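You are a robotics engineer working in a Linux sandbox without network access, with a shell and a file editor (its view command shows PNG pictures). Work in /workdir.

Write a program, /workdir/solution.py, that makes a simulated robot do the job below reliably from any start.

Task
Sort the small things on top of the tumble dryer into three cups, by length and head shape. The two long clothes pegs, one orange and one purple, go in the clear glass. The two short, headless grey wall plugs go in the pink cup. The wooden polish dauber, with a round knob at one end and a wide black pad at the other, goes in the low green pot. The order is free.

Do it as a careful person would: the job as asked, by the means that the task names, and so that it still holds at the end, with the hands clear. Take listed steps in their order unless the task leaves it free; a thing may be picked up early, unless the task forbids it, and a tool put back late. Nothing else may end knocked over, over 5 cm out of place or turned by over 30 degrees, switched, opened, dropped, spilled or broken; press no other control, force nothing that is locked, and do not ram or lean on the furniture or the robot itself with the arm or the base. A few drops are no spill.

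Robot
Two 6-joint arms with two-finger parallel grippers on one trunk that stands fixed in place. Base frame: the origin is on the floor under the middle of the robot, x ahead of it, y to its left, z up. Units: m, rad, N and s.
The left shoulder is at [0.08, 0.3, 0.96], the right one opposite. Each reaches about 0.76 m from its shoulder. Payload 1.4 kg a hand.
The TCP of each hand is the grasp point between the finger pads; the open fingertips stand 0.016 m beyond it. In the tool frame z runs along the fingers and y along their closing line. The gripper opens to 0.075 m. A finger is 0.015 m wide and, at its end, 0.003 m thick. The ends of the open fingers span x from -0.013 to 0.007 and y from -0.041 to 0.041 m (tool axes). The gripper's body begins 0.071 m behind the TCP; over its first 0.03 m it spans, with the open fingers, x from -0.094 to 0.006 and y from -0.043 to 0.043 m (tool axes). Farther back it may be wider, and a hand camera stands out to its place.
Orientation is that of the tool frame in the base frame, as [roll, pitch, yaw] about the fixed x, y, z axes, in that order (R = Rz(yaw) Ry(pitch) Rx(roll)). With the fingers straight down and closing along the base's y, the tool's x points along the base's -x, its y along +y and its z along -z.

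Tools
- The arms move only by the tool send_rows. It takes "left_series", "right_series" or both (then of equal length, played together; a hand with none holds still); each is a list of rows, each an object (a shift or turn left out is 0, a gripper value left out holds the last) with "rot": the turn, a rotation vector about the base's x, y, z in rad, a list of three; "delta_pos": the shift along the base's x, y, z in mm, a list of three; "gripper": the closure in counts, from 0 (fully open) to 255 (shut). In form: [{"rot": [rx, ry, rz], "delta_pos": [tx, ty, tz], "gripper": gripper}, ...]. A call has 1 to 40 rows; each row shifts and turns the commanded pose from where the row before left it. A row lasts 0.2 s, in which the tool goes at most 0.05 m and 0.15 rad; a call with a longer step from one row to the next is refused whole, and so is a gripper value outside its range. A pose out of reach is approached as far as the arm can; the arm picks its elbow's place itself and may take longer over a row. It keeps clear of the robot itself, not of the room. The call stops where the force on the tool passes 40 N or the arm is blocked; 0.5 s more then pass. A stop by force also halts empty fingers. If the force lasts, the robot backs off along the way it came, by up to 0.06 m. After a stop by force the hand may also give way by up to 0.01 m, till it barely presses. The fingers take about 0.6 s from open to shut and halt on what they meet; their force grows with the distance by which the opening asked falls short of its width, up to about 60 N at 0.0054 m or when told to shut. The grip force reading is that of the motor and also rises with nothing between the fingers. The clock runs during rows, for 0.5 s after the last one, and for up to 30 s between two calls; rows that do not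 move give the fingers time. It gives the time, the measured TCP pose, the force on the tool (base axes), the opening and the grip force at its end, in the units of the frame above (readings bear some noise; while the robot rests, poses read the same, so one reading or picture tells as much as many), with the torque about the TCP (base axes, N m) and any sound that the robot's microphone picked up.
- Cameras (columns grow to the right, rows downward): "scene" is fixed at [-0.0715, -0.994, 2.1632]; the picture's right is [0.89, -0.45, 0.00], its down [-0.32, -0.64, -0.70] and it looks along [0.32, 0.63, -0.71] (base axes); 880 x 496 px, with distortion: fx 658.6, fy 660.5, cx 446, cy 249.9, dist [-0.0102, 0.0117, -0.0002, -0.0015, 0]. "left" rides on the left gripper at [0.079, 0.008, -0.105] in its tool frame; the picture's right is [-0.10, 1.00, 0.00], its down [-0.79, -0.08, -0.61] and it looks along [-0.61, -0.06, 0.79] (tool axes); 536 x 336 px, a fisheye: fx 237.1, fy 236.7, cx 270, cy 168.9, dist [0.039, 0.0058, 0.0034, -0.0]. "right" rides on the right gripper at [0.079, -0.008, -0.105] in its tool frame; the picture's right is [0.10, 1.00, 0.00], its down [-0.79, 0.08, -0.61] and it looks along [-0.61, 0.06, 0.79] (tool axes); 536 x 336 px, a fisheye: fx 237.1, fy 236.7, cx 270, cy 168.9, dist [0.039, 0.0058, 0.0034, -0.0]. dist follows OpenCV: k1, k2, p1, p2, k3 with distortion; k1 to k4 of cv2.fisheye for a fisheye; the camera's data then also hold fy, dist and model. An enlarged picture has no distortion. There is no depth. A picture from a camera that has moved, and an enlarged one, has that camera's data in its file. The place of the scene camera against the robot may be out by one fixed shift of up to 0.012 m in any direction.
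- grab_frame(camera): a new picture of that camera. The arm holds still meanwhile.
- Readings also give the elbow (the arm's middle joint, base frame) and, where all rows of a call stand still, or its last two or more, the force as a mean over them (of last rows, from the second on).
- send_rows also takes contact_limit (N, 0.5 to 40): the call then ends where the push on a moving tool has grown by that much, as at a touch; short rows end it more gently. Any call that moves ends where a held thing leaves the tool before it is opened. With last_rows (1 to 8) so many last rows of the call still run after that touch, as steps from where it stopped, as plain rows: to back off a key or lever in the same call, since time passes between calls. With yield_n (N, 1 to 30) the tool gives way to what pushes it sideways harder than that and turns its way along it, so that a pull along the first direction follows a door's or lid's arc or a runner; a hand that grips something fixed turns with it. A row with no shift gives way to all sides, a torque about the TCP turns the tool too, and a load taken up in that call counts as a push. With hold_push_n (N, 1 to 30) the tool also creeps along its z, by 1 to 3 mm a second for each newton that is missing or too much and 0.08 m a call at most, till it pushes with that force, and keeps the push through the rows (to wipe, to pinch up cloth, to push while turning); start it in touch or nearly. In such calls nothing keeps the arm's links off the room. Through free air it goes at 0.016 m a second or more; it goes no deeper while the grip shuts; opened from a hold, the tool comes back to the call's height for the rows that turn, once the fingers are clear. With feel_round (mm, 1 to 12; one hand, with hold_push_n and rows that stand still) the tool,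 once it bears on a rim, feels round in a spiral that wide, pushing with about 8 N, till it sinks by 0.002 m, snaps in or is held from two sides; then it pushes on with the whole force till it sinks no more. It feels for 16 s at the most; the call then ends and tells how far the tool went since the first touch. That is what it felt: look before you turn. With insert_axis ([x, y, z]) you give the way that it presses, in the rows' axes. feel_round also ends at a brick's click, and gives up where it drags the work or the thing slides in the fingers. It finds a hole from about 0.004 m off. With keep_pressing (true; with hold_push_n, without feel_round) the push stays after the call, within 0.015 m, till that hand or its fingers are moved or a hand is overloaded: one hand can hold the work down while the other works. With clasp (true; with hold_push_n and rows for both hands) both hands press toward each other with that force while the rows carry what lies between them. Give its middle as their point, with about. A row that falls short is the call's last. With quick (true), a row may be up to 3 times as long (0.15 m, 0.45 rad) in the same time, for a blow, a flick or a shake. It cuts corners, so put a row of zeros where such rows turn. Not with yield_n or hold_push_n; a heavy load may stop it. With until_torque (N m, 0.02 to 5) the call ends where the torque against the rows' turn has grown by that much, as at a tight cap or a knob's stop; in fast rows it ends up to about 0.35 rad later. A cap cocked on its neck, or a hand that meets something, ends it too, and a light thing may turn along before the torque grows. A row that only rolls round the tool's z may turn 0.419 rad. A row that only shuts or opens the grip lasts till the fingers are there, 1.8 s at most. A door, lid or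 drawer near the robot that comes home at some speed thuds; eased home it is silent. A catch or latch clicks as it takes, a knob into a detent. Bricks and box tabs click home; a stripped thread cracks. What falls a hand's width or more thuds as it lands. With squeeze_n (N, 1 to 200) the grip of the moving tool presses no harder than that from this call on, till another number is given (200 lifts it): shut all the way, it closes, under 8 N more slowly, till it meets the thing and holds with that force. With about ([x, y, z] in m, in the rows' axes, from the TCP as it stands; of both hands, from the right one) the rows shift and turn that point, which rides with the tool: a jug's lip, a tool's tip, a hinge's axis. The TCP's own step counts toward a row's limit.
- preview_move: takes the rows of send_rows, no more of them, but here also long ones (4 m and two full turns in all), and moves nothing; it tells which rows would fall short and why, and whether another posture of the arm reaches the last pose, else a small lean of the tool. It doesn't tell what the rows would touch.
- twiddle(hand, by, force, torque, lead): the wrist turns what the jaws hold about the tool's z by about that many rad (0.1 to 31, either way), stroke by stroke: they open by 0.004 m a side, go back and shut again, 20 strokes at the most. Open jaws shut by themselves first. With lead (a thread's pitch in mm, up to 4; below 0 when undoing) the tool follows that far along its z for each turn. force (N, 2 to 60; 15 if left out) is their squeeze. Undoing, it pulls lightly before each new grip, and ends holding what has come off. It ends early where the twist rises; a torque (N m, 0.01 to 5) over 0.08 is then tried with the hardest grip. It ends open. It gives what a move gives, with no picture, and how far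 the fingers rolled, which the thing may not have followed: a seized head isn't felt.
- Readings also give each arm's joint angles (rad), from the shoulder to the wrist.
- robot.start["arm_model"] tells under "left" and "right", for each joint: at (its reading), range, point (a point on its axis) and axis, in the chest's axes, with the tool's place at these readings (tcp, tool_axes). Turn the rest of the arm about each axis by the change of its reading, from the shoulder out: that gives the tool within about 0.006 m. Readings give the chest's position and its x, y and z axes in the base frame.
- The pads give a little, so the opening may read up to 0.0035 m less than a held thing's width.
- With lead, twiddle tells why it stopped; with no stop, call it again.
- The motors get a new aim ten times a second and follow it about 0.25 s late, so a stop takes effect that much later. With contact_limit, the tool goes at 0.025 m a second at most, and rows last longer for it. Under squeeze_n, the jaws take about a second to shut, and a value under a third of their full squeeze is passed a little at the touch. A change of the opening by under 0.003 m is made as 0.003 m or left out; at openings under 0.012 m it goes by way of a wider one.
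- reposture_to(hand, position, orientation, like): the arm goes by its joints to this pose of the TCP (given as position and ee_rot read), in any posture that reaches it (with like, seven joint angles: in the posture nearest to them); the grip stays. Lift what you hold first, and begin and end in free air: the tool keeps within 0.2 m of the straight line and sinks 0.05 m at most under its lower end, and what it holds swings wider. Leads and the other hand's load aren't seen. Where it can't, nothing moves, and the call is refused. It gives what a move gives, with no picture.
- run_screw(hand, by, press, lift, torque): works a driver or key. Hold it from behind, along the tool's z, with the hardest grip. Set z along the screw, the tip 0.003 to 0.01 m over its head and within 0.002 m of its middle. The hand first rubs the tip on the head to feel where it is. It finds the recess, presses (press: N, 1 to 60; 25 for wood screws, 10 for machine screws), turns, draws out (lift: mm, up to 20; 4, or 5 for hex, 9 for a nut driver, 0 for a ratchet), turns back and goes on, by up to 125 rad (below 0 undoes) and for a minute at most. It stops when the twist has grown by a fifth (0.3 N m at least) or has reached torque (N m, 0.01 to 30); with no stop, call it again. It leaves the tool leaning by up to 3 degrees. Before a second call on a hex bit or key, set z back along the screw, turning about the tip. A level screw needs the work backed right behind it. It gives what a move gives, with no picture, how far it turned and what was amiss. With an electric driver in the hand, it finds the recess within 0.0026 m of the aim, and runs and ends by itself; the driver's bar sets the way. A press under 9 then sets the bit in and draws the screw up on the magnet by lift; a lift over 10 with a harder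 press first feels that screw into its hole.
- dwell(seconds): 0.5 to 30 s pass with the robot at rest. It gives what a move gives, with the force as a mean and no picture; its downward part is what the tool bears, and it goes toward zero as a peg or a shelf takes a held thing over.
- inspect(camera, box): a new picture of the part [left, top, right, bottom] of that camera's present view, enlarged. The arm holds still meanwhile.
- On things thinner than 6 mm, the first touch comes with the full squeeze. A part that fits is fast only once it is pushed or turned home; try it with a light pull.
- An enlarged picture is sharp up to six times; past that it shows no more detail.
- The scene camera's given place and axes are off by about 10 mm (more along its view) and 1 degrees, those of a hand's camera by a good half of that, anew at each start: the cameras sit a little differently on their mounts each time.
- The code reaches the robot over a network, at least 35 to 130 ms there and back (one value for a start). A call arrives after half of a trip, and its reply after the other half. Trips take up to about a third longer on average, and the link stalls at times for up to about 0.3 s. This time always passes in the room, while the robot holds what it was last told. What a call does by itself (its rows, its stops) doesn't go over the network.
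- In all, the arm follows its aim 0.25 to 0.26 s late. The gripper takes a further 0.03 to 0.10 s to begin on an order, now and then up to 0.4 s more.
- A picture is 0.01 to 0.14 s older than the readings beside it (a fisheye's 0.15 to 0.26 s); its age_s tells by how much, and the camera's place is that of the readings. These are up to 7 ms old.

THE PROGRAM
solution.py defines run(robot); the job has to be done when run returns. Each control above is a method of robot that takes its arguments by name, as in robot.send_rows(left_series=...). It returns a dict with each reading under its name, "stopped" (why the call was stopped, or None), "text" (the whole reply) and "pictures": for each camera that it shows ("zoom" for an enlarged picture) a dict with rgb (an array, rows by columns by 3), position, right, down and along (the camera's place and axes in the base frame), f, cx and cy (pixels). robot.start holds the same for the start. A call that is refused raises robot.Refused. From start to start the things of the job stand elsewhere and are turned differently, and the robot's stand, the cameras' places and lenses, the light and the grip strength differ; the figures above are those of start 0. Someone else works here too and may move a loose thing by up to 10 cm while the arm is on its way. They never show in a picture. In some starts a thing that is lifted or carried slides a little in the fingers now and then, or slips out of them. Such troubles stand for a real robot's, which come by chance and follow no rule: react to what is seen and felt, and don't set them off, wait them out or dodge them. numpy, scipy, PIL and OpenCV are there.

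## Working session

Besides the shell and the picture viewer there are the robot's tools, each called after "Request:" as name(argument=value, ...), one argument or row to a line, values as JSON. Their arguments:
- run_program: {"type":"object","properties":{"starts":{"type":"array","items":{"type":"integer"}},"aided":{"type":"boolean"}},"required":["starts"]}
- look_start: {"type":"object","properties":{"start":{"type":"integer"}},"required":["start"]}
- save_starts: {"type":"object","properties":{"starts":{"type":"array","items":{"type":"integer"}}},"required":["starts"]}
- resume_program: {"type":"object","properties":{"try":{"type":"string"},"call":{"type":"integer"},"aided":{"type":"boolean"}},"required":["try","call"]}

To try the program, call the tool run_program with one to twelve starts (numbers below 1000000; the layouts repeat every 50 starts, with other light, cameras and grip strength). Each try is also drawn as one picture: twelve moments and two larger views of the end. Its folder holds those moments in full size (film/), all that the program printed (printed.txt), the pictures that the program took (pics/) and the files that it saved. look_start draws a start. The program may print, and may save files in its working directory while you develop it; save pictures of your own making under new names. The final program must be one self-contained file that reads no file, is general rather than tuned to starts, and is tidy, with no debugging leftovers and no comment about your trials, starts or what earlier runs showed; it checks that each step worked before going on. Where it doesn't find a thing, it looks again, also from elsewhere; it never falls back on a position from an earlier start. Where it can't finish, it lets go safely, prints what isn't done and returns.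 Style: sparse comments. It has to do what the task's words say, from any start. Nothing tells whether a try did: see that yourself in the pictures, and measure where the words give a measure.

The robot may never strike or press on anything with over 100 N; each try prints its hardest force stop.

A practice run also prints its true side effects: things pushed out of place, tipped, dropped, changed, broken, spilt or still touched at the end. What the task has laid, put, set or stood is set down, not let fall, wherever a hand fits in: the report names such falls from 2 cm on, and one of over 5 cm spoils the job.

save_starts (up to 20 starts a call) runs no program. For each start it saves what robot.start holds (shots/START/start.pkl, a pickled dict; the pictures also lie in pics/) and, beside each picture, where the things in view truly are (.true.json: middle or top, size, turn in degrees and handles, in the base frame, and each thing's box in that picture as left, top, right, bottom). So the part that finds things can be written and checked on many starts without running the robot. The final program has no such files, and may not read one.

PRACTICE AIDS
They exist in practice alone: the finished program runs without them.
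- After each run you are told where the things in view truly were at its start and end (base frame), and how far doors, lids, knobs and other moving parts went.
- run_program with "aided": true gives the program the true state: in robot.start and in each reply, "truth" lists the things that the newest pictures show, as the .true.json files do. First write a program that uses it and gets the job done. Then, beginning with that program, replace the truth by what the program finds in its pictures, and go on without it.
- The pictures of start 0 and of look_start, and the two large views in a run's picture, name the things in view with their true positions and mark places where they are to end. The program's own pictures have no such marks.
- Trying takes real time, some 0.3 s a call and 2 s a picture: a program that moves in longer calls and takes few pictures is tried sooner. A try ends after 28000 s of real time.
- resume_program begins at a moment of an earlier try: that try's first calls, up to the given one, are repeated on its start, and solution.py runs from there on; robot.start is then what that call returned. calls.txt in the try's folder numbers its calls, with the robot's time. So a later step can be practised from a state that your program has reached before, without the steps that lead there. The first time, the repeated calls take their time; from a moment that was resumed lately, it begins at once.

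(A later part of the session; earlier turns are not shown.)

Request:
run_program(
  starts=[0,2,3,4,5,7,10,12,14,15,17,30],
  aided=true,
)

```text
start 0: the program ran to its end; ended at 42 s after 25 calls; force stops 0; side effects: none; picture: runs/006_start0/film.png
truly, at the start (base frame, m): grey wall plug middle [0.467, 0.1, 0.854], turned 72.0 degrees; dose cup top [0.508, 0.264, 0.854], turned 109.0 degrees; grey wall plug middle [0.472, 0.189, 0.854], turned -162.0 degrees; orange clothes peg middle [0.382, -0.096, 0.855], turned 64.0 degrees; tooth glass top [0.566, -0.249, 0.862], turned 65.0 degrees; purple clothes peg middle [0.442, -0.167, 0.855], turned 126.0 degrees; polish dauber middle [0.448, 0.001, 0.892], turned -142.0 degrees; travel pot top [0.543, -0.06, 0.854], turned 62.0 degrees; pink dosing cup middle [0.508, 0.264, 0.88], turned 109.0 degrees; tumble dryer start button middle [0.344, -0.245, 0.76], slid to -0.0 (shut 0.0, open 0.002); purple clothes peg jaw middle [0.451, -0.163, 0.855], turned to -0.0 degrees (shut 0.0, open 20.0); tumble dryer water tank middle [0.418, 0.198, 0.768], slid to 0.0 (shut 0.0, open 0.2); tooth glass middle [0.566, -0.249, 0.896], turned 65.0 degrees; orange clothes peg jaw middle [0.39, -0.101, 0.855], turned to -0.0 degrees (shut 0.0, open 20.0); tumble dryer power button middle [0.344, -0.14, 0.76], slid to -0.0 (shut 0.0, open 0.002); green travel pot middle [0.543, -0.06, 0.868], turned 62.0 degrees
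truly, at the end (base frame, m): grey wall plug middle [0.467, 0.1, 0.854], turned 72.0 degrees; dose cup top [0.508, 0.264, 0.854], turned 109.0 degrees; grey wall plug middle [0.472, 0.189, 0.854], turned -162.0 degrees; orange clothes peg middle [0.382, -0.096, 0.855], turned 64.0 degrees; tooth glass top [0.566, -0.249, 0.862], turned 65.0 degrees; purple clothes peg middle [0.442, -0.167, 0.855], turned 126.0 degrees; polish dauber middle [0.448, 0.001, 0.892], turned -142.0 degrees; travel pot top [0.543, -0.06, 0.854], turned 62.0 degrees; green travel pot middle [0.543, -0.06, 0.868], turned 62.0 degrees; orange clothes peg jaw middle [0.39, -0.101, 0.855], turned to -0.0 degrees (shut 0.0, open 20.0); purple clothes peg jaw middle [0.451, -0.163, 0.855], turned to -0.0 degrees (shut 0.0, open 20.0); tumble dryer program dial middle [0.336, 0.015, 0.776], turned to -0.0 degrees (shut 0.0, open 315.0); pink dosing cup middle [0.508, 0.264, 0.88], turned 109.0 degrees; tumble dryer water tank middle [0.418, 0.198, 0.768], slid to 0.0 (shut 0.0, open 0.2); tooth glass middle [0.566, -0.249, 0.896], turned 65.0 degrees; washing powder box middle [0.776, -0.01, 0.96], turned -85.0 degrees
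truly, parts that move: tumble dryer start button slides from 0 (shut) to 2 (open) mm: -0 at the start, -0 to -0 on the way, -0 at the end; purple clothes peg jaw turns from 0 (shut) to 20 (open) degrees: -0 at the start, -0 to -0 on the way, -0 at the end; tumble dryer water tank slides from 0 (shut) to 200 (open) mm: 0 at the start, 0 to 0 on the way, 0 at the end; orange clothes peg jaw turns from 0 (shut) to 20 (open) degrees: -0 at the start, -0 to -0 on the way, -0 at the end; tumble dryer power button slides from 0 (shut) to 2 (open) mm: -0 at the start, -0 to -0 on the way, -0 at the end; tumble dryer program dial turns from 0 (shut) to 315 (open) degrees: -0 at the start, -0 to -0 on the way, -0 at the end
117

start 2: the program ran to its end; ended at 44 s after 25 calls; force stops 0; side effects: none; picture: runs/006_start2/film.png
truly, at the start (base frame, m): grey wall plug middle [0.462, -0.052, 0.854], turned 96.0 degrees; dose cup top [0.622, 0.145, 0.854], turned -169.0 degrees; grey wall plug middle [0.422, 0.173, 0.854], turned 55.0 degrees; orange clothes peg middle [0.387, -0.223, 0.855], turned 167.0 degrees; tooth glass top [0.62, -0.184, 0.862], turned 67.0 degrees; purple clothes peg middle [0.387, -0.124, 0.855], turned -162.0 degrees; polish dauber middle [0.528, -0.113, 0.892], turned -157.0 degrees; travel pot top [0.641, -0.01, 0.854], turned 147.0 degrees; orange clothes peg jaw middle [0.391, -0.214, 0.855], turned to -0.0 degrees (shut 0.0, open 20.0); tumble dryer start button middle [0.344, -0.245, 0.76], slid to -0.0 (shut 0.0, open 0.002); tumble dryer water tank middle [0.418, 0.198, 0.768], slid to 0.0 (shut 0.0, open 0.2); purple clothes peg jaw middle [0.385, -0.114, 0.855], turned to -0.0 degrees (shut 0.0, open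 20.0); tumble dryer power button middle [0.344, -0.14, 0.76], slid to -0.0 (shut 0.0, open 0.002); tooth glass middle [0.62, -0.184, 0.896], turned 67.0 degrees; pink dosing cup middle [0.622, 0.145, 0.88], turned -169.0 degrees; tumble dryer program dial middle [0.336, 0.015, 0.776], turned to -0.0 degrees (shut 0.0, open 315.0)
truly, at the end (base frame, m): grey wall plug middle [0.462, -0.052, 0.854], turned 96.0 degrees; dose cup top [0.622, 0.145, 0.854], turned -169.0 degrees; grey wall plug middle [0.422, 0.173, 0.854], turned 55.0 degrees; orange clothes peg middle [0.387, -0.223, 0.855], turned 167.0 degrees; tooth glass top [0.62, -0.184, 0.862], turned 67.0 degrees; purple clothes peg middle [0.387, -0.124, 0.855], turned -162.0 degrees; polish dauber middle [0.528, -0.113, 0.892], turned -157.0 degrees; travel pot top [0.641, -0.01, 0.854], turned 147.0 degrees; purple clothes peg jaw middle [0.385, -0.114, 0.855], turned to -0.0 degrees (shut 0.0, open 20.0); pink dosing cup middle [0.622, 0.145, 0.88], turned -169.0 degrees; green travel pot middle [0.641, -0.01, 0.868], turned 147.0 degrees; tumble dryer program dial middle [0.336, 0.015, 0.776], turned to -0.0 degrees (shut 0.0, open 315.0); tumble dryer water tank middle [0.418, 0.198, 0.768], slid to 0.0 (shut 0.0, open 0.2); orange clothes peg jaw middle [0.391, -0.214, 0.855], turned to -0.0 degrees (shut 0.0, open 20.0); tooth glass middle [0.62, -0.184, 0.896], turned 67.0 degrees; laundry liquid jug middle [0.805, 0.133, 0.985], turned -100.0 degrees
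truly, parts that move: orange clothes peg jaw turns from 0 (shut) to 20 (open) degrees: -0 at the start, -0 to -0 on the way, -0 at the end; tumble dryer start button slides from 0 (shut) to 2 (open) mm: -0 at the start, -0 to -0 on the way, -0 at the end; tumble dryer water tank slides from 0 (shut) to 200 (open) mm: 0 at the start, 0 to 0 on the way, 0 at the end; purple clothes peg jaw turns from 0 (shut) to 20 (open) degrees: -0 at the start, -0 to -0 on the way, -0 at the end; tumble dryer power button slides from 0 (shut) to 2 (open) mm: -0 at the start, -0 to -0 on the way, -0 at the end; tumble dryer program dial turns from 0 (shut) to 315 (open) degrees: -0 at the start, -0 to -0 on the way, -0 at the end
115

start 3: the program ran to its end; ended at 42 s after 25 calls; force stops 0; side effects: none; picture: runs/006_start3/film.png
truly, at the start (base frame, m): grey wall plug middle [0.57, 0.164, 0.854], turned -42.0 degrees; dose cup top [0.632, 0.034, 0.854], turned -116.0 degrees; grey wall plug middle [0.427, 0.108, 0.854], turned -76.0 degrees; orange clothes peg middle [0.456, -0.204, 0.855], turned 142.0 degrees; tooth glass top [0.59, -0.22, 0.862], turned -5.0 degrees; purple clothes peg middle [0.513, -0.225, 0.855], turned 82.0 degrees; polish dauber middle [0.567, -0.138, 0.892], turned 170.0 degrees; travel pot top [0.657, -0.076, 0.854], turned 64.0 degrees; tumble dryer start button middle [0.394, -0.295, 0.76], slid to -0.0 (shut 0.0, open 0.002); orange clothes peg jaw middle [0.463, -0.197, 0.855], turned to -0.0 degrees (shut 0.0, open 20.0); purple clothes peg jaw middle [0.522, -0.228, 0.855], turned to -0.0 degrees (shut 0.0, open 20.0); tumble dryer power button middle [0.394, -0.19, 0.76], slid to -0.0 (shut 0.0, open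 0.002); tumble dryer water tank middle [0.468, 0.148, 0.768], slid to 0.0 (shut 0.0, open 0.2); tooth glass middle [0.59, -0.22, 0.896], turned -5.0 degrees; tumble dryer program dial middle [0.386, -0.035, 0.776], turned to -0.0 degrees (shut 0.0, open 315.0); green travel pot middle [0.657, -0.076, 0.868], turned 64.0 degrees
truly, at the end (base frame, m): grey wall plug middle [0.57, 0.164, 0.854], turned -42.0 degrees; dose cup top [0.632, 0.034, 0.854], turned -116.0 degrees; grey wall plug middle [0.427, 0.108, 0.854], turned -76.0 degrees; orange clothes peg middle [0.456, -0.204, 0.855], turned 142.0 degrees; purple clothes peg middle [0.513, -0.225, 0.855], turned 82.0 degrees; polish dauber middle [0.567, -0.138, 0.892], turned 170.0 degrees; travel pot top [0.657, -0.076, 0.854], turned 64.0 degrees; pink dosing cup middle [0.632, 0.034, 0.88], turned -116.0 degrees; tumble dryer program dial middle [0.386, -0.035, 0.776], turned to -0.0 degrees (shut 0.0, open 315.0); tumble dryer water tank middle [0.468, 0.148, 0.768], slid to 0.0 (shut 0.0, open 0.2); orange clothes peg jaw middle [0.463, -0.197, 0.855], turned to -0.0 degrees (shut 0.0, open 20.0); green travel pot middle [0.657, -0.076, 0.868], turned 64.0 degrees; purple clothes peg jaw middle [0.522, -0.228, 0.855], turned to -0.0 degrees (shut 0.0, open 20.0); tooth glass middle [0.59, -0.22, 0.896], turned -5.0 degrees; laundry liquid jug middle [0.855, 0.112, 0.985], turned -100.0 degrees; washing powder box middle [0.875, -0.098, 0.96], turned -85.0 degrees
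truly, parts that move: tumble dryer start button slides from 0 (shut) to 2 (open) mm: -0 at the start, -0 to -0 on the way, -0 at the end; orange clothes peg jaw turns from 0 (shut) to 20 (open) degrees: -0 at the start, -0 to -0 on the way, -0 at the end; purple clothes peg jaw turns from 0 (shut) to 20 (open) degrees: -0 at the start, -0 to -0 on the way, -0 at the end; tumble dryer power button slides from 0 (shut) to 2 (open) mm: -0 at the start, -0 to -0 on the way, -0 at the end; tumble dryer water tank slides from 0 (shut) to 200 (open) mm: 0 at the start, 0 to 0 on the way, 0 at the end; tumble dryer program dial turns from 0 (shut) to 315 (open) degrees: -0 at the start, -0 to -0 on the way, -0 at the end
112

start 4: the program ran to its end; ended at 42 s after 25 calls; force stops 0; side effects: none; picture: runs/006_start4/film.png
truly, at the start (base frame, m): grey wall plug middle [0.526, 0.127, 0.854], turned -109.0 degrees; dose cup top [0.622, 0.163, 0.854], turned 118.0 degrees; grey wall plug middle [0.521, 0.159, 0.854], turned 92.0 degrees; orange clothes peg middle [0.52, -0.015, 0.855], turned -141.0 degrees; tooth glass top [0.617, -0.077, 0.862], turned 82.0 degrees; purple clothes peg middle [0.466, -0.185, 0.855], turned 83.0 degrees; polish dauber middle [0.701, 0.013, 0.892], turned 83.0 degrees; travel pot top [0.802, 0.177, 0.854], turned -94.0 degrees; purple clothes peg jaw middle [0.475, -0.188, 0.855], turned to -0.0 degrees (shut 0.0, open 20.0); tumble dryer water tank middle [0.468, 0.248, 0.768], slid to 0.0 (shut 0.0, open 0.2); tumble dryer start button middle [0.394, -0.195, 0.76], slid to -0.0 (shut 0.0, open 0.002); tumble dryer power button middle [0.394, -0.09, 0.76], slid to -0.0 (shut 0.0, open 0.002); tumble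 dryer program dial middle [0.386, 0.065, 0.776], turned to -0.0 degrees (shut 0.0, open 315.0); pink dosing cup middle [0.622, 0.163, 0.88], turned 118.0 degrees; tooth glass middle [0.617, -0.077, 0.896], turned 82.0 degrees; orange clothes peg jaw middle [0.515, -0.006, 0.855], turned to -0.0 degrees (shut 0.0, open 20.0)
truly, at the end (base frame, m): grey wall plug middle [0.526, 0.127, 0.854], turned -109.0 degrees; dose cup top [0.622, 0.163, 0.854], turned 118.0 degrees; grey wall plug middle [0.521, 0.159, 0.854], turned 92.0 degrees; orange clothes peg middle [0.52, -0.015, 0.855], turned -141.0 degrees; tooth glass top [0.617, -0.077, 0.862], turned 82.0 degrees; purple clothes peg middle [0.466, -0.185, 0.855], turned 83.0 degrees; polish dauber middle [0.701, 0.013, 0.892], turned 83.0 degrees; travel pot top [0.802, 0.177, 0.854], turned -94.0 degrees; orange clothes peg jaw middle [0.515, -0.006, 0.855], turned to -0.0 degrees (shut 0.0, open 20.0); tumble dryer program dial middle [0.386, 0.065, 0.776], turned to -0.0 degrees (shut 0.0, open 315.0); tooth glass middle [0.617, -0.077, 0.896], turned 82.0 degrees; pink dosing cup middle [0.622, 0.163, 0.88], turned 118.0 degrees; purple clothes peg jaw middle [0.475, -0.188, 0.855], turned to -0.0 degrees (shut 0.0, open 20.0); tumble dryer water tank middle [0.468, 0.248, 0.768], slid to 0.0 (shut 0.0, open 0.2); green travel pot middle [0.802, 0.177, 0.868], turned -94.0 degrees; salt block middle [0.831, -0.14, 0.88], turned -88.0 degrees
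truly, parts that move: purple clothes peg jaw turns from 0 (shut) to 20 (open) degrees: -0 at the start, -0 to -0 on the way, -0 at the end; tumble dryer water tank slides from 0 (shut) to 200 (open) mm: 0 at the start, 0 to 0 on the way, 0 at the end; tumble dryer start button slides from 0 (shut) to 2 (open) mm: -0 at the start, -0 to -0 on the way, -0 at the end; tumble dryer power button slides from 0 (shut) to 2 (open) mm: -0 at the start, -0 to -0 on the way, -0 at the end; tumble dryer program dial turns from 0 (shut) to 315 (open) degrees: -0 at the start, -0 to -0 on the way, -0 at the end; orange clothes peg jaw turns from 0 (shut) to 20 (open) degrees: -0 at the start, -0 to -0 on the way, -0 at the end
107

start 5: the program ran to its end; ended at 42 s after 25 calls; force stops 0; side effects: none; picture: runs/006_start5/film.png
truly, at the start (base frame, m): grey wall plug middle [0.448, 0.121, 0.854], turned 81.0 degrees; dose cup top [0.538, 0.21, 0.854], turned 137.0 degrees; grey wall plug middle [0.409, 0.238, 0.854], turned 71.0 degrees; orange clothes peg middle [0.401, -0.154, 0.855], turned 174.0 degrees; tooth glass top [0.439, -0.251, 0.862], turned 150.0 degrees; purple clothes peg middle [0.459, -0.093, 0.855], turned 59.0 degrees; polish dauber middle [0.481, 0.016, 0.892], turned -42.0 degrees; travel pot top [0.581, -0.104, 0.854], turned 155.0 degrees; tooth glass middle [0.439, -0.251, 0.896], turned 150.0 degrees; tumble dryer water tank middle [0.418, 0.198, 0.768], slid to 0.0 (shut 0.0, open 0.2); pink dosing cup middle [0.538, 0.21, 0.88], turned 137.0 degrees; orange clothes peg jaw middle [0.404, -0.145, 0.855], turned to -0.0 degrees (shut 0.0, open 20.0); purple clothes peg jaw middle [0.466, -0.1, 0.855], turned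 to -0.0 degrees (shut 0.0, open 20.0); green travel pot middle [0.581, -0.104, 0.868], turned 155.0 degrees; salt block middle [0.735, -0.24, 0.88], turned -88.0 degrees; tumble dryer program dial middle [0.336, 0.015, 0.776], turned to -0.0 degrees (shut 0.0, open 315.0)
truly, at the end (base frame, m): grey wall plug middle [0.448, 0.121, 0.854], turned 81.0 degrees; dose cup top [0.538, 0.21, 0.854], turned 137.0 degrees; grey wall plug middle [0.409, 0.238, 0.854], turned 71.0 degrees; orange clothes peg middle [0.401, -0.154, 0.855], turned 174.0 degrees; purple clothes peg middle [0.459, -0.093, 0.855], turned 59.0 degrees; polish dauber middle [0.481, 0.016, 0.892], turned -42.0 degrees; travel pot top [0.581, -0.104, 0.854], turned 155.0 degrees; purple clothes peg jaw middle [0.466, -0.1, 0.855], turned to -0.0 degrees (shut 0.0, open 20.0); pink dosing cup middle [0.538, 0.21, 0.88], turned 137.0 degrees; orange clothes peg jaw middle [0.404, -0.145, 0.855], turned to -0.0 degrees (shut 0.0, open 20.0); green travel pot middle [0.581, -0.104, 0.868], turned 155.0 degrees; tumble dryer program dial middle [0.336, 0.015, 0.776], turned to -0.0 degrees (shut 0.0, open 315.0); tumble dryer water tank middle [0.418, 0.198, 0.768], slid to 0.0 (shut 0.0, open 0.2); tooth glass middle [0.442, -0.254, 0.896], turned 144.0 degrees; laundry liquid jug middle [0.805, 0.15, 0.985], turned -100.0 degrees; washing powder box middle [0.825, -0.06, 0.96], turned -85.0 degrees
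truly, parts that move: tumble dryer water tank slides from 0 (shut) to 200 (open) mm: 0 at the start, 0 to 0 on the way, 0 at the end; orange clothes peg jaw turns from 0 (shut) to 20 (open) degrees: -0 at the start, -0 to -0 on the way, -0 at the end; purple clothes peg jaw turns from 0 (shut) to 20 (open) degrees: -0 at the start, -0 to -0 on the way, -0 at the end; tumble dryer program dial turns from 0 (shut) to 315 (open) degrees: -0 at the start, -0 to -0 on the way, -0 at the end; tumble dryer power button slides from 0 (shut) to 2 (open) mm: -0 at the start, -0 to -0 on the way, -0 at the end; tumble dryer start button slides from 0 (shut) to 2 (open) mm: -0 at the start, -0 to -0 on the way, -0 at the end
95

start 7: the program ran to its end; ended at 42 s after 25 calls; force stops 0; side effects: none; picture: runs/006_start7/film.png
truly, at the start (base frame, m): grey wall plug middle [0.435, 0.236, 0.854], turned 4.0 degrees; dose cup top [0.609, 0.206, 0.854], turned -115.0 degrees; grey wall plug middle [0.513, 0.281, 0.854], turned 103.0 degrees; orange clothes peg middle [0.497, -0.015, 0.855], turned -153.0 degrees; tooth glass top [0.616, -0.135, 0.862], turned -64.0 degrees; purple clothes peg middle [0.446, -0.191, 0.855], turned 167.0 degrees; polish dauber middle [0.562, 0.049, 0.892], turned -156.0 degrees; travel pot top [0.657, 0.027, 0.854], turned 125.0 degrees; purple clothes peg jaw middle [0.45, -0.182, 0.855], turned to -0.0 degrees (shut 0.0, open 20.0); tumble dryer water tank middle [0.468, 0.248, 0.768], slid to 0.0 (shut 0.0, open 0.2); tumble dryer start button middle [0.394, -0.195, 0.76], slid to -0.0 (shut 0.0, open 0.002); pink dosing cup middle [0.609, 0.206, 0.88], turned -115.0 degrees; tumble dryer power button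 middle [0.394, -0.09, 0.76], slid to -0.0 (shut 0.0, open 0.002); tumble dryer program dial middle [0.386, 0.065, 0.776], turned to -0.0 degrees (shut 0.0, open 315.0); tooth glass middle [0.616, -0.135, 0.896], turned -64.0 degrees; orange clothes peg jaw middle [0.494, -0.005, 0.855], turned to -0.0 degrees (shut 0.0, open 20.0)
truly, at the end (base frame, m): grey wall plug middle [0.435, 0.236, 0.854], turned 4.0 degrees; dose cup top [0.609, 0.206, 0.854], turned -115.0 degrees; grey wall plug middle [0.513, 0.281, 0.854], turned 103.0 degrees; orange clothes peg middle [0.497, -0.015, 0.855], turned -153.0 degrees; tooth glass top [0.616, -0.135, 0.862], turned -64.0 degrees; purple clothes peg middle [0.446, -0.191, 0.855], turned 167.0 degrees; polish dauber middle [0.562, 0.049, 0.892], turned -156.0 degrees; travel pot top [0.657, 0.027, 0.854], turned 125.0 degrees; orange clothes peg jaw middle [0.494, -0.005, 0.855], turned to -0.0 degrees (shut 0.0, open 20.0); tumble dryer program dial middle [0.386, 0.065, 0.776], turned to -0.0 degrees (shut 0.0, open 315.0); green travel pot middle [0.657, 0.027, 0.868], turned 125.0 degrees; pink dosing cup middle [0.609, 0.206, 0.88], turned -115.0 degrees; purple clothes peg jaw middle [0.45, -0.182, 0.855], turned to -0.0 degrees (shut 0.0, open 20.0); tooth glass middle [0.616, -0.135, 0.896], turned -64.0 degrees; tumble dryer water tank middle [0.468, 0.248, 0.768], slid to 0.0 (shut 0.0, open 0.2); laundry liquid jug middle [0.855, 0.18, 0.985], turned -100.0 degrees
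truly, parts that move: purple clothes peg jaw turns from 0 (shut) to 20 (open) degrees: -0 at the start, -0 to -0 on the way, -0 at the end; tumble dryer water tank slides from 0 (shut) to 200 (open) mm: 0 at the start, 0 to 0 on the way, 0 at the end; tumble dryer start button slides from 0 (shut) to 2 (open) mm: -0 at the start, -0 to -0 on the way, -0 at the end; tumble dryer power button slides from 0 (shut) to 2 (open) mm: -0 at the start, -0 to -0 on the way, -0 at the end; tumble dryer program dial turns from 0 (shut) to 315 (open) degrees: -0 at the start, -0 to -0 on the way, -0 at the end; orange clothes peg jaw turns from 0 (shut) to 20 (open) degrees: -0 at the start, -0 to -0 on the way, -0 at the end
91

start 10: the program ran to its end; ended at 43 s after 25 calls; force stops 0; side effects: none; picture: runs/006_start10/film.png
truly, at the start (base frame, m): grey wall plug middle [0.541, 0.183, 0.854], turned -168.0 degrees; dose cup top [0.744, 0.254, 0.854], turned 57.0 degrees; grey wall plug middle [0.474, 0.145, 0.854], turned -81.0 degrees; orange clothes peg middle [0.459, 0.017, 0.855], turned -33.0 degrees; tooth glass top [0.659, -0.041, 0.862], turned 42.0 degrees; purple clothes peg middle [0.521, -0.195, 0.855], turned 99.0 degrees; polish dauber middle [0.651, 0.078, 0.892], turned 62.0 degrees; travel pot top [0.768, 0.027, 0.854], turned 33.0 degrees; tumble dryer start button middle [0.394, -0.245, 0.76], slid to -0.0 (shut 0.0, open 0.002); tumble dryer water tank middle [0.468, 0.198, 0.768], slid to 0.0 (shut 0.0, open 0.2); purple clothes peg jaw middle [0.531, -0.195, 0.855], turned to -0.0 degrees (shut 0.0, open 20.0); tumble dryer power button middle [0.394, -0.14, 0.76], slid to -0.0 (shut 0.0, open 0.002); orange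 clothes peg jaw middle [0.452, 0.01, 0.855], turned to -0.0 degrees (shut 0.0, open 20.0); tumble dryer program dial middle [0.386, 0.015, 0.776], turned to -0.0 degrees (shut 0.0, open 315.0); pink dosing cup middle [0.744, 0.254, 0.88], turned 57.0 degrees; tooth glass middle [0.659, -0.041, 0.896], turned 42.0 degrees
truly, at the end (base frame, m): grey wall plug middle [0.541, 0.183, 0.854], turned -168.0 degrees; dose cup top [0.744, 0.254, 0.854], turned 57.0 degrees; grey wall plug middle [0.474, 0.145, 0.854], turned -81.0 degrees; orange clothes peg middle [0.459, 0.017, 0.855], turned -33.0 degrees; tooth glass top [0.659, -0.041, 0.862], turned 42.0 degrees; purple clothes peg middle [0.521, -0.195, 0.855], turned 99.0 degrees; polish dauber middle [0.651, 0.078, 0.892], turned 62.0 degrees; travel pot top [0.768, 0.027, 0.854], turned 33.0 degrees; orange clothes peg jaw middle [0.452, 0.01, 0.855], turned to -0.0 degrees (shut 0.0, open 20.0); tumble dryer program dial middle [0.386, 0.015, 0.776], turned to -0.0 degrees (shut 0.0, open 315.0); tooth glass middle [0.659, -0.041, 0.896], turned 42.0 degrees; tumble dryer water tank middle [0.468, 0.198, 0.768], slid to 0.0 (shut 0.0, open 0.2); purple clothes peg jaw middle [0.531, -0.195, 0.855], turned to -0.0 degrees (shut 0.0, open 20.0); green travel pot middle [0.768, 0.027, 0.868], turned 33.0 degrees; pink dosing cup middle [0.744, 0.254, 0.88], turned 57.0 degrees; salt block middle [0.785, -0.149, 0.88], turned -88.0 degrees
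truly, parts that move: tumble dryer start button slides from 0 (shut) to 2 (open) mm: -0 at the start, -0 to -0 on the way, -0 at the end; tumble dryer water tank slides from 0 (shut) to 200 (open) mm: 0 at the start, 0 to 0 on the way, 0 at the end; purple clothes peg jaw turns from 0 (shut) to 20 (open) degrees: -0 at the start, -0 to -0 on the way, -0 at the end; tumble dryer power button slides from 0 (shut) to 2 (open) mm: -0 at the start, -0 to -0 on the way, -0 at the end; orange clothes peg jaw turns from 0 (shut) to 20 (open) degrees: -0 at the start, -0 to -0 on the way, -0 at the end; tumble dryer program dial turns from 0 (shut) to 315 (open) degrees: -0 at the start, -0 to -0 on the way, -0 at the end
118

start 12: the program ran to its end; ended at 42 s after 25 calls; force stops 0; side effects: none; picture: runs/006_start12/film.png
truly, at the start (base frame, m): grey wall plug middle [0.426, 0.176, 0.854], turned -51.0 degrees; dose cup top [0.568, 0.218, 0.854], turned -5.0 degrees; grey wall plug middle [0.501, 0.065, 0.854], turned 158.0 degrees; orange clothes peg middle [0.502, -0.107, 0.855], turned 125.0 degrees; tooth glass top [0.49, -0.298, 0.862], turned 151.0 degrees; purple clothes peg middle [0.504, -0.198, 0.855], turned -147.0 degrees; polish dauber middle [0.573, -0.148, 0.892], turned 151.0 degrees; travel pot top [0.653, -0.058, 0.854], turned 109.0 degrees; tumble dryer start button middle [0.394, -0.295, 0.76], slid to -0.0 (shut 0.0, open 0.002); tooth glass middle [0.49, -0.298, 0.896], turned 151.0 degrees; tumble dryer power button middle [0.394, -0.19, 0.76], slid to -0.0 (shut 0.0, open 0.002); pink dosing cup middle [0.568, 0.218, 0.88], turned -5.0 degrees; tumble dryer water tank middle [0.468, 0.148, 0.768], slid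 to 0.0 (shut 0.0, open 0.2); purple clothes peg jaw middle [0.5, -0.189, 0.855], turned to -0.0 degrees (shut 0.0, open 20.0); orange clothes peg jaw middle [0.511, -0.103, 0.855], turned to -0.0 degrees (shut 0.0, open 20.0); tumble dryer program dial middle [0.386, -0.035, 0.776], turned to -0.0 degrees (shut 0.0, open 315.0)
truly, at the end (base frame, m): grey wall plug middle [0.426, 0.176, 0.854], turned -51.0 degrees; dose cup top [0.568, 0.218, 0.854], turned -5.0 degrees; grey wall plug middle [0.501, 0.065, 0.854], turned 158.0 degrees; orange clothes peg middle [0.502, -0.107, 0.855], turned 125.0 degrees; tooth glass top [0.49, -0.298, 0.862], turned 151.0 degrees; purple clothes peg middle [0.504, -0.198, 0.855], turned -147.0 degrees; polish dauber middle [0.573, -0.148, 0.892], turned 151.0 degrees; travel pot top [0.653, -0.058, 0.854], turned 109.0 degrees; orange clothes peg jaw middle [0.511, -0.103, 0.855], turned to -0.0 degrees (shut 0.0, open 20.0); tumble dryer program dial middle [0.386, -0.035, 0.776], turned to -0.0 degrees (shut 0.0, open 315.0); pink dosing cup middle [0.568, 0.218, 0.88], turned -5.0 degrees; tumble dryer water tank middle [0.468, 0.148, 0.768], slid to 0.0 (shut 0.0, open 0.2); green travel pot middle [0.653, -0.058, 0.868], turned 109.0 degrees; purple clothes peg jaw middle [0.5, -0.189, 0.855], turned to -0.0 degrees (shut 0.0, open 20.0); tooth glass middle [0.49, -0.298, 0.896], turned 151.0 degrees; laundry liquid jug middle [0.795, 0.15, 0.985], turned -100.0 degrees
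truly, parts that move: tumble dryer start button slides from 0 (shut) to 2 (open) mm: -0 at the start, -0 to -0 on the way, -0 at the end; tumble dryer power button slides from 0 (shut) to 2 (open) mm: -0 at the start, -0 to -0 on the way, -0 at the end; tumble dryer water tank slides from 0 (shut) to 200 (open) mm: 0 at the start, 0 to 0 on the way, 0 at the end; purple clothes peg jaw turns from 0 (shut) to 20 (open) degrees: -0 at the start, -0 to -0 on the way, -0 at the end; orange clothes peg jaw turns from 0 (shut) to 20 (open) degrees: -0 at the start, -0 to -0 on the way, -0 at the end; tumble dryer program dial turns from 0 (shut) to 315 (open) degrees: -0 at the start, -0 to -0 on the way, -0 at the end
111

start 14: the program ran to its end; ended at 44 s after 25 calls; force stops 0; side effects: none; picture: runs/006_start14/film.png
truly, at the start (base frame, m): grey wall plug middle [0.468, 0.29, 0.854], turned -7.0 degrees; dose cup top [0.601, 0.175, 0.854], turned -127.0 degrees; grey wall plug middle [0.413, 0.156, 0.854], turned 154.0 degrees; orange clothes peg middle [0.426, -0.137, 0.855], turned -170.0 degrees; tooth glass top [0.703, -0.081, 0.862], turned -176.0 degrees; purple clothes peg middle [0.487, -0.183, 0.855], turned -19.0 degrees; polish dauber middle [0.568, 0.089, 0.892], turned -52.0 degrees; travel pot top [0.66, 0.028, 0.854], turned -84.0 degrees; tumble dryer start button middle [0.394, -0.245, 0.76], slid to -0.0 (shut 0.0, open 0.002); purple clothes peg jaw middle [0.482, -0.192, 0.855], turned to -0.0 degrees (shut 0.0, open 20.0); orange clothes peg jaw middle [0.426, -0.127, 0.855], turned to -0.0 degrees (shut 0.0, open 20.0); tumble dryer power button middle [0.394, -0.14, 0.76], slid to -0.0 (shut 0.0,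 open 0.002); tumble dryer program dial middle [0.386, 0.015, 0.776], turned to -0.0 degrees (shut 0.0, open 315.0); salt block middle [0.747, -0.19, 0.88], turned -88.0 degrees; tooth glass middle [0.703, -0.081, 0.896], turned -176.0 degrees; tumble dryer water tank middle [0.468, 0.198, 0.768], slid to 0.0 (shut 0.0, open 0.2)
truly, at the end (base frame, m): grey wall plug middle [0.468, 0.29, 0.854], turned -7.0 degrees; dose cup top [0.601, 0.175, 0.854], turned -127.0 degrees; grey wall plug middle [0.413, 0.156, 0.854], turned 154.0 degrees; orange clothes peg middle [0.426, -0.137, 0.855], turned -170.0 degrees; tooth glass top [0.703, -0.081, 0.862], turned -176.0 degrees; purple clothes peg middle [0.487, -0.183, 0.855], turned -19.0 degrees; polish dauber middle [0.568, 0.089, 0.892], turned -52.0 degrees; travel pot top [0.66, 0.028, 0.854], turned -84.0 degrees; orange clothes peg jaw middle [0.426, -0.127, 0.855], turned to -0.0 degrees (shut 0.0, open 20.0); pink dosing cup middle [0.601, 0.175, 0.88], turned -127.0 degrees; green travel pot middle [0.66, 0.028, 0.868], turned -84.0 degrees; purple clothes peg jaw middle [0.482, -0.192, 0.855], turned to -0.0 degrees (shut 0.0, open 20.0); tooth glass middle [0.703, -0.081, 0.896], turned -176.0 degrees; salt block middle [0.747, -0.19, 0.88], turned -88.0 degrees; washing powder box middle [0.837, -0.01, 0.96], turned -85.0 degrees; laundry liquid jug middle [0.817, 0.2, 0.985], turned -100.0 degrees
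truly, parts that move: tumble dryer start button slides from 0 (shut) to 2 (open) mm: -0 at the start, -0 to -0 on the way, -0 at the end; purple clothes peg jaw turns from 0 (shut) to 20 (open) degrees: -0 at the start, -0 to -0 on the way, -0 at the end; orange clothes peg jaw turns from 0 (shut) to 20 (open) degrees: -0 at the start, -0 to -0 on the way, -0 at the end; tumble dryer power button slides from 0 (shut) to 2 (open) mm: -0 at the start, -0 to -0 on the way, -0 at the end; tumble dryer program dial turns from 0 (shut) to 315 (open) degrees: -0 at the start, -0 to -0 on the way, -0 at the end; tumble dryer water tank slides from 0 (shut) to 200 (open) mm: 0 at the start, 0 to 0 on the way, 0 at the end
95

start 15: the program ran to its end; ended at 42 s after 25 calls; force stops 0; side effects: none; picture: runs/006_start15/film.png
truly, at the start (base frame, m): grey wall plug middle [0.478, 0.142, 0.854], turned -37.0 degrees; dose cup top [0.746, 0.219, 0.854], turned 57.0 degrees; grey wall plug middle [0.566, 0.262, 0.854], turned -63.0 degrees; orange clothes peg middle [0.431, -0.079, 0.855], turned -113.0 degrees; tooth glass top [0.628, -0.24, 0.862], turned 86.0 degrees; purple clothes peg middle [0.448, -0.252, 0.855], turned -53.0 degrees; polish dauber middle [0.582, 0.098, 0.892], turned 144.0 degrees; travel pot top [0.748, 0.004, 0.854], turned 21.0 degrees; purple clothes peg jaw middle [0.439, -0.257, 0.855], turned to -0.0 degrees (shut 0.0, open 20.0); tumble dryer start button middle [0.344, -0.245, 0.76], slid to -0.0 (shut 0.0, open 0.002); tumble dryer water tank middle [0.418, 0.198, 0.768], slid to 0.0 (shut 0.0, open 0.2); tumble dryer power button middle [0.344, -0.14, 0.76], slid to -0.0 (shut 0.0, open 0.002); orange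 clothes peg jaw middle [0.422, -0.074, 0.855], turned to -0.0 degrees (shut 0.0, open 20.0); tooth glass middle [0.628, -0.24, 0.896], turned 86.0 degrees; tumble dryer program dial middle [0.336, 0.015, 0.776], turned to -0.0 degrees (shut 0.0, open 315.0); pink dosing cup middle [0.746, 0.219, 0.88], turned 57.0 degrees
truly, at the end (base frame, m): grey wall plug middle [0.478, 0.142, 0.854], turned -37.0 degrees; dose cup top [0.746, 0.219, 0.854], turned 57.0 degrees; grey wall plug middle [0.566, 0.262, 0.854], turned -63.0 degrees; orange clothes peg middle [0.431, -0.079, 0.855], turned -113.0 degrees; tooth glass top [0.628, -0.24, 0.862], turned 86.0 degrees; purple clothes peg middle [0.448, -0.252, 0.855], turned -53.0 degrees; polish dauber middle [0.582, 0.098, 0.892], turned 144.0 degrees; travel pot top [0.748, 0.004, 0.854], turned 21.0 degrees; orange clothes peg jaw middle [0.422, -0.074, 0.855], turned to -0.0 degrees (shut 0.0, open 20.0); tumble dryer program dial middle [0.336, 0.015, 0.776], turned to -0.0 degrees (shut 0.0, open 315.0); tumble dryer water tank middle [0.418, 0.198, 0.768], slid to 0.0 (shut 0.0, open 0.2); purple clothes peg jaw middle [0.439, -0.257, 0.855], turned to -0.0 degrees (shut 0.0, open 20.0); green travel pot middle [0.748, 0.004, 0.868], turned 21.0 degrees; tooth glass middle [0.628, -0.24, 0.896], turned 86.0 degrees; pink dosing cup middle [0.746, 0.219, 0.88], turned 57.0 degrees; salt block middle [0.792, -0.19, 0.88], turned -88.0 degrees
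truly, parts that move: purple clothes peg jaw turns from 0 (shut) to 20 (open) degrees: -0 at the start, -0 to -0 on the way, -0 at the end; tumble dryer start button slides from 0 (shut) to 2 (open) mm: -0 at the start, -0 to -0 on the way, -0 at the end; tumble dryer water tank slides from 0 (shut) to 200 (open) mm: 0 at the start, 0 to 0 on the way, 0 at the end; tumble dryer power button slides from 0 (shut) to 2 (open) mm: -0 at the start, -0 to -0 on the way, -0 at the end; orange clothes peg jaw turns from 0 (shut) to 20 (open) degrees: -0 at the start, -0 to -0 on the way, -0 at the end; tumble dryer program dial turns from 0 (shut) to 315 (open) degrees: -0 at the start, -0 to -0 on the way, -0 at the end
98

start 17: the program ran to its end; ended at 43 s after 25 calls; force stops 0; side effects: none; picture: runs/006_start17/film.png
truly, at the start (base frame, m): grey wall plug middle [0.486, 0.27, 0.854], turned 159.0 degrees; dose cup top [0.564, 0.132, 0.854], turned -15.0 degrees; grey wall plug middle [0.494, 0.211, 0.854], turned 134.0 degrees; orange clothes peg middle [0.534, -0.033, 0.855], turned 71.0 degrees; tooth glass top [0.624, -0.207, 0.862], turned -76.0 degrees; purple clothes peg middle [0.548, -0.217, 0.855], turned -99.0 degrees; polish dauber middle [0.592, 0.016, 0.892], turned -21.0 degrees; travel pot top [0.689, -0.021, 0.854], turned -94.0 degrees; tumble dryer start button middle [0.394, -0.245, 0.76], slid to -0.0 (shut 0.0, open 0.002); purple clothes peg jaw middle [0.539, -0.214, 0.855], turned to -0.0 degrees (shut 0.0, open 20.0); tumble dryer water tank middle [0.468, 0.198, 0.768], slid to 0.0 (shut 0.0, open 0.2); tumble dryer power button middle [0.394, -0.14, 0.76], slid to -0.0 (shut 0.0, open 0.002); pink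 dosing cup middle [0.564, 0.132, 0.88], turned -15.0 degrees; tooth glass middle [0.624, -0.207, 0.896], turned -76.0 degrees; orange clothes peg jaw middle [0.543, -0.038, 0.855], turned to -0.0 degrees (shut 0.0, open 20.0); tumble dryer program dial middle [0.386, 0.015, 0.776], turned to -0.0 degrees (shut 0.0, open 315.0)
truly, at the end (base frame, m): grey wall plug middle [0.486, 0.27, 0.854], turned 159.0 degrees; dose cup top [0.564, 0.132, 0.854], turned -15.0 degrees; grey wall plug middle [0.494, 0.211, 0.854], turned 134.0 degrees; orange clothes peg middle [0.534, -0.033, 0.855], turned 71.0 degrees; tooth glass top [0.624, -0.207, 0.862], turned -76.0 degrees; purple clothes peg middle [0.548, -0.217, 0.855], turned -99.0 degrees; polish dauber middle [0.592, 0.016, 0.892], turned -21.0 degrees; travel pot top [0.689, -0.021, 0.854], turned -94.0 degrees; pink dosing cup middle [0.564, 0.132, 0.88], turned -15.0 degrees; orange clothes peg jaw middle [0.543, -0.038, 0.855], turned to -0.0 degrees (shut 0.0, open 20.0); tumble dryer program dial middle [0.386, 0.015, 0.776], turned to -0.0 degrees (shut 0.0, open 315.0); tumble dryer water tank middle [0.468, 0.198, 0.768], slid to 0.0 (shut 0.0, open 0.2); green travel pot middle [0.689, -0.021, 0.868], turned -94.0 degrees; purple clothes peg jaw middle [0.539, -0.214, 0.855], turned to -0.0 degrees (shut 0.0, open 20.0); tooth glass middle [0.624, -0.207, 0.896], turned -76.0 degrees; washing powder box middle [0.841, -0.01, 0.96], turned -85.0 degrees
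truly, parts that move: tumble dryer start button slides from 0 (shut) to 2 (open) mm: -0 at the start, -0 to -0 on the way, -0 at the end; purple clothes peg jaw turns from 0 (shut) to 20 (open) degrees: -0 at the start, -0 to -0 on the way, -0 at the end; tumble dryer water tank slides from 0 (shut) to 200 (open) mm: 0 at the start, 0 to 0 on the way, 0 at the end; tumble dryer power button slides from 0 (shut) to 2 (open) mm: -0 at the start, -0 to -0 on the way, -0 at the end; orange clothes peg jaw turns from 0 (shut) to 20 (open) degrees: -0 at the start, -0 to -0 on the way, -0 at the end; tumble dryer program dial turns from 0 (shut) to 315 (open) degrees: -0 at the start, -0 to -0 on the way, -0 at the end
115

start 30: the program ran to its end; ended at 43 s after 25 calls; force stops 0; side effects: none; picture: runs/006_start30/film.png
truly, at the start (base frame, m): grey wall plug middle [0.507, 0.074, 0.854], turned 63.0 degrees; dose cup top [0.767, 0.117, 0.854], turned 88.0 degrees; grey wall plug middle [0.675, 0.18, 0.854], turned -106.0 degrees; orange clothes peg middle [0.482, -0.056, 0.855], turned 106.0 degrees; tooth glass top [0.711, -0.214, 0.862], turned 172.0 degrees; purple clothes peg middle [0.547, -0.19, 0.855], turned 169.0 degrees; polish dauber middle [0.685, 0.022, 0.892], turned -171.0 degrees; travel pot top [0.768, -0.048, 0.854], turned 107.0 degrees; tumble dryer start button middle [0.394, -0.245, 0.76], slid to -0.0 (shut 0.0, open 0.002); tumble dryer water tank middle [0.468, 0.198, 0.768], slid to 0.0 (shut 0.0, open 0.2); purple clothes peg jaw middle [0.55, -0.181, 0.855], turned to -0.0 degrees (shut 0.0, open 20.0); tumble dryer power button middle [0.394, -0.14, 0.76], slid to -0.0 (shut 0.0, open 0.002); orange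 clothes peg jaw middle [0.492, -0.055, 0.855], turned to -0.0 degrees (shut 0.0, open 20.0); tumble dryer program dial middle [0.386, 0.015, 0.776], turned to -0.0 degrees (shut 0.0, open 315.0); tooth glass middle [0.711, -0.214, 0.896], turned 172.0 degrees; pink dosing cup middle [0.767, 0.117, 0.88], turned 88.0 degrees
truly, at the end (base frame, m): grey wall plug middle [0.507, 0.074, 0.854], turned 63.0 degrees; dose cup top [0.767, 0.117, 0.854], turned 88.0 degrees; grey wall plug middle [0.675, 0.18, 0.854], turned -106.0 degrees; orange clothes peg middle [0.482, -0.056, 0.855], turned 106.0 degrees; tooth glass top [0.711, -0.214, 0.862], turned 172.0 degrees; purple clothes peg middle [0.547, -0.19, 0.855], turned 169.0 degrees; polish dauber middle [0.685, 0.022, 0.892], turned -171.0 degrees; travel pot top [0.768, -0.048, 0.854], turned 107.0 degrees; orange clothes peg jaw middle [0.492, -0.055, 0.855], turned to -0.0 degrees (shut 0.0, open 20.0); tumble dryer program dial middle [0.386, 0.015, 0.776], turned to -0.0 degrees (shut 0.0, open 315.0); tumble dryer water tank middle [0.468, 0.198, 0.768], slid to 0.0 (shut 0.0, open 0.2); purple clothes peg jaw middle [0.55, -0.181, 0.855], turned to -0.0 degrees (shut 0.0, open 20.0); tumble dryer power button middle [0.394, -0.14, 0.76], slid to -0.0 (shut 0.0, open 0.002); pink dosing cup middle [0.767, 0.117, 0.88], turned 88.0 degrees; green travel pot middle [0.768, -0.048, 0.868], turned 107.0 degrees; tooth glass middle [0.711, -0.214, 0.896], turned 172.0 degrees
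truly, parts that move: tumble dryer start button slides from 0 (shut) to 2 (open) mm: -0 at the start, -0 to -0 on the way, -0 at the end; tumble dryer water tank slides from 0 (shut) to 200 (open) mm: 0 at the start, 0 to 0 on the way, 0 at the end; purple clothes peg jaw turns from 0 (shut) to 20 (open) degrees: -0 at the start, -0 to -0 on the way, -0 at the end; tumble dryer power button slides from 0 (shut) to 2 (open) mm: -0 at the start, -0 to -0 on the way, -0 at the end; orange clothes peg jaw turns from 0 (shut) to 20 (open) degrees: -0 at the start, -0 to -0 on the way, -0 at the end; tumble dryer program dial turns from 0 (shut) to 315 (open) degrees: -0 at the start, -0 to -0 on the way, -0 at the end
115
```

```bash
cd /workdir; stat -c '%y %n' runs/006*/log.pkl
```

```text
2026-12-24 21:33:37.331725912 +0000 runs/006_start0/log.pkl
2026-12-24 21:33:37.567725922 +0000 runs/006_start10/log.pkl
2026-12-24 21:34:39.863728549 +0000 runs/006_start12/log.pkl
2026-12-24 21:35:36.080596673 +0000 runs/006_start14/log.pkl
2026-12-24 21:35:30.672525115 +0000 runs/006_start15/log.pkl
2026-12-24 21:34:46.183728816 +0000 runs/006_start17/log.pkl
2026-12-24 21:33:31.477713141 +0000 runs/006_start2/log.pkl
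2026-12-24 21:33:30.899725641 +0000 runs/006_start3/log.pkl
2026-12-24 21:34:42.919728678 +0000 runs/006_start30/log.pkl
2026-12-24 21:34:30.855728169 +0000 runs/006_start4/log.pkl
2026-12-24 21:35:34.779785633 +0000 runs/006_start5/log.pkl
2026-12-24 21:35:31.619730732 +0000 runs/006_start7/log.pkl
```

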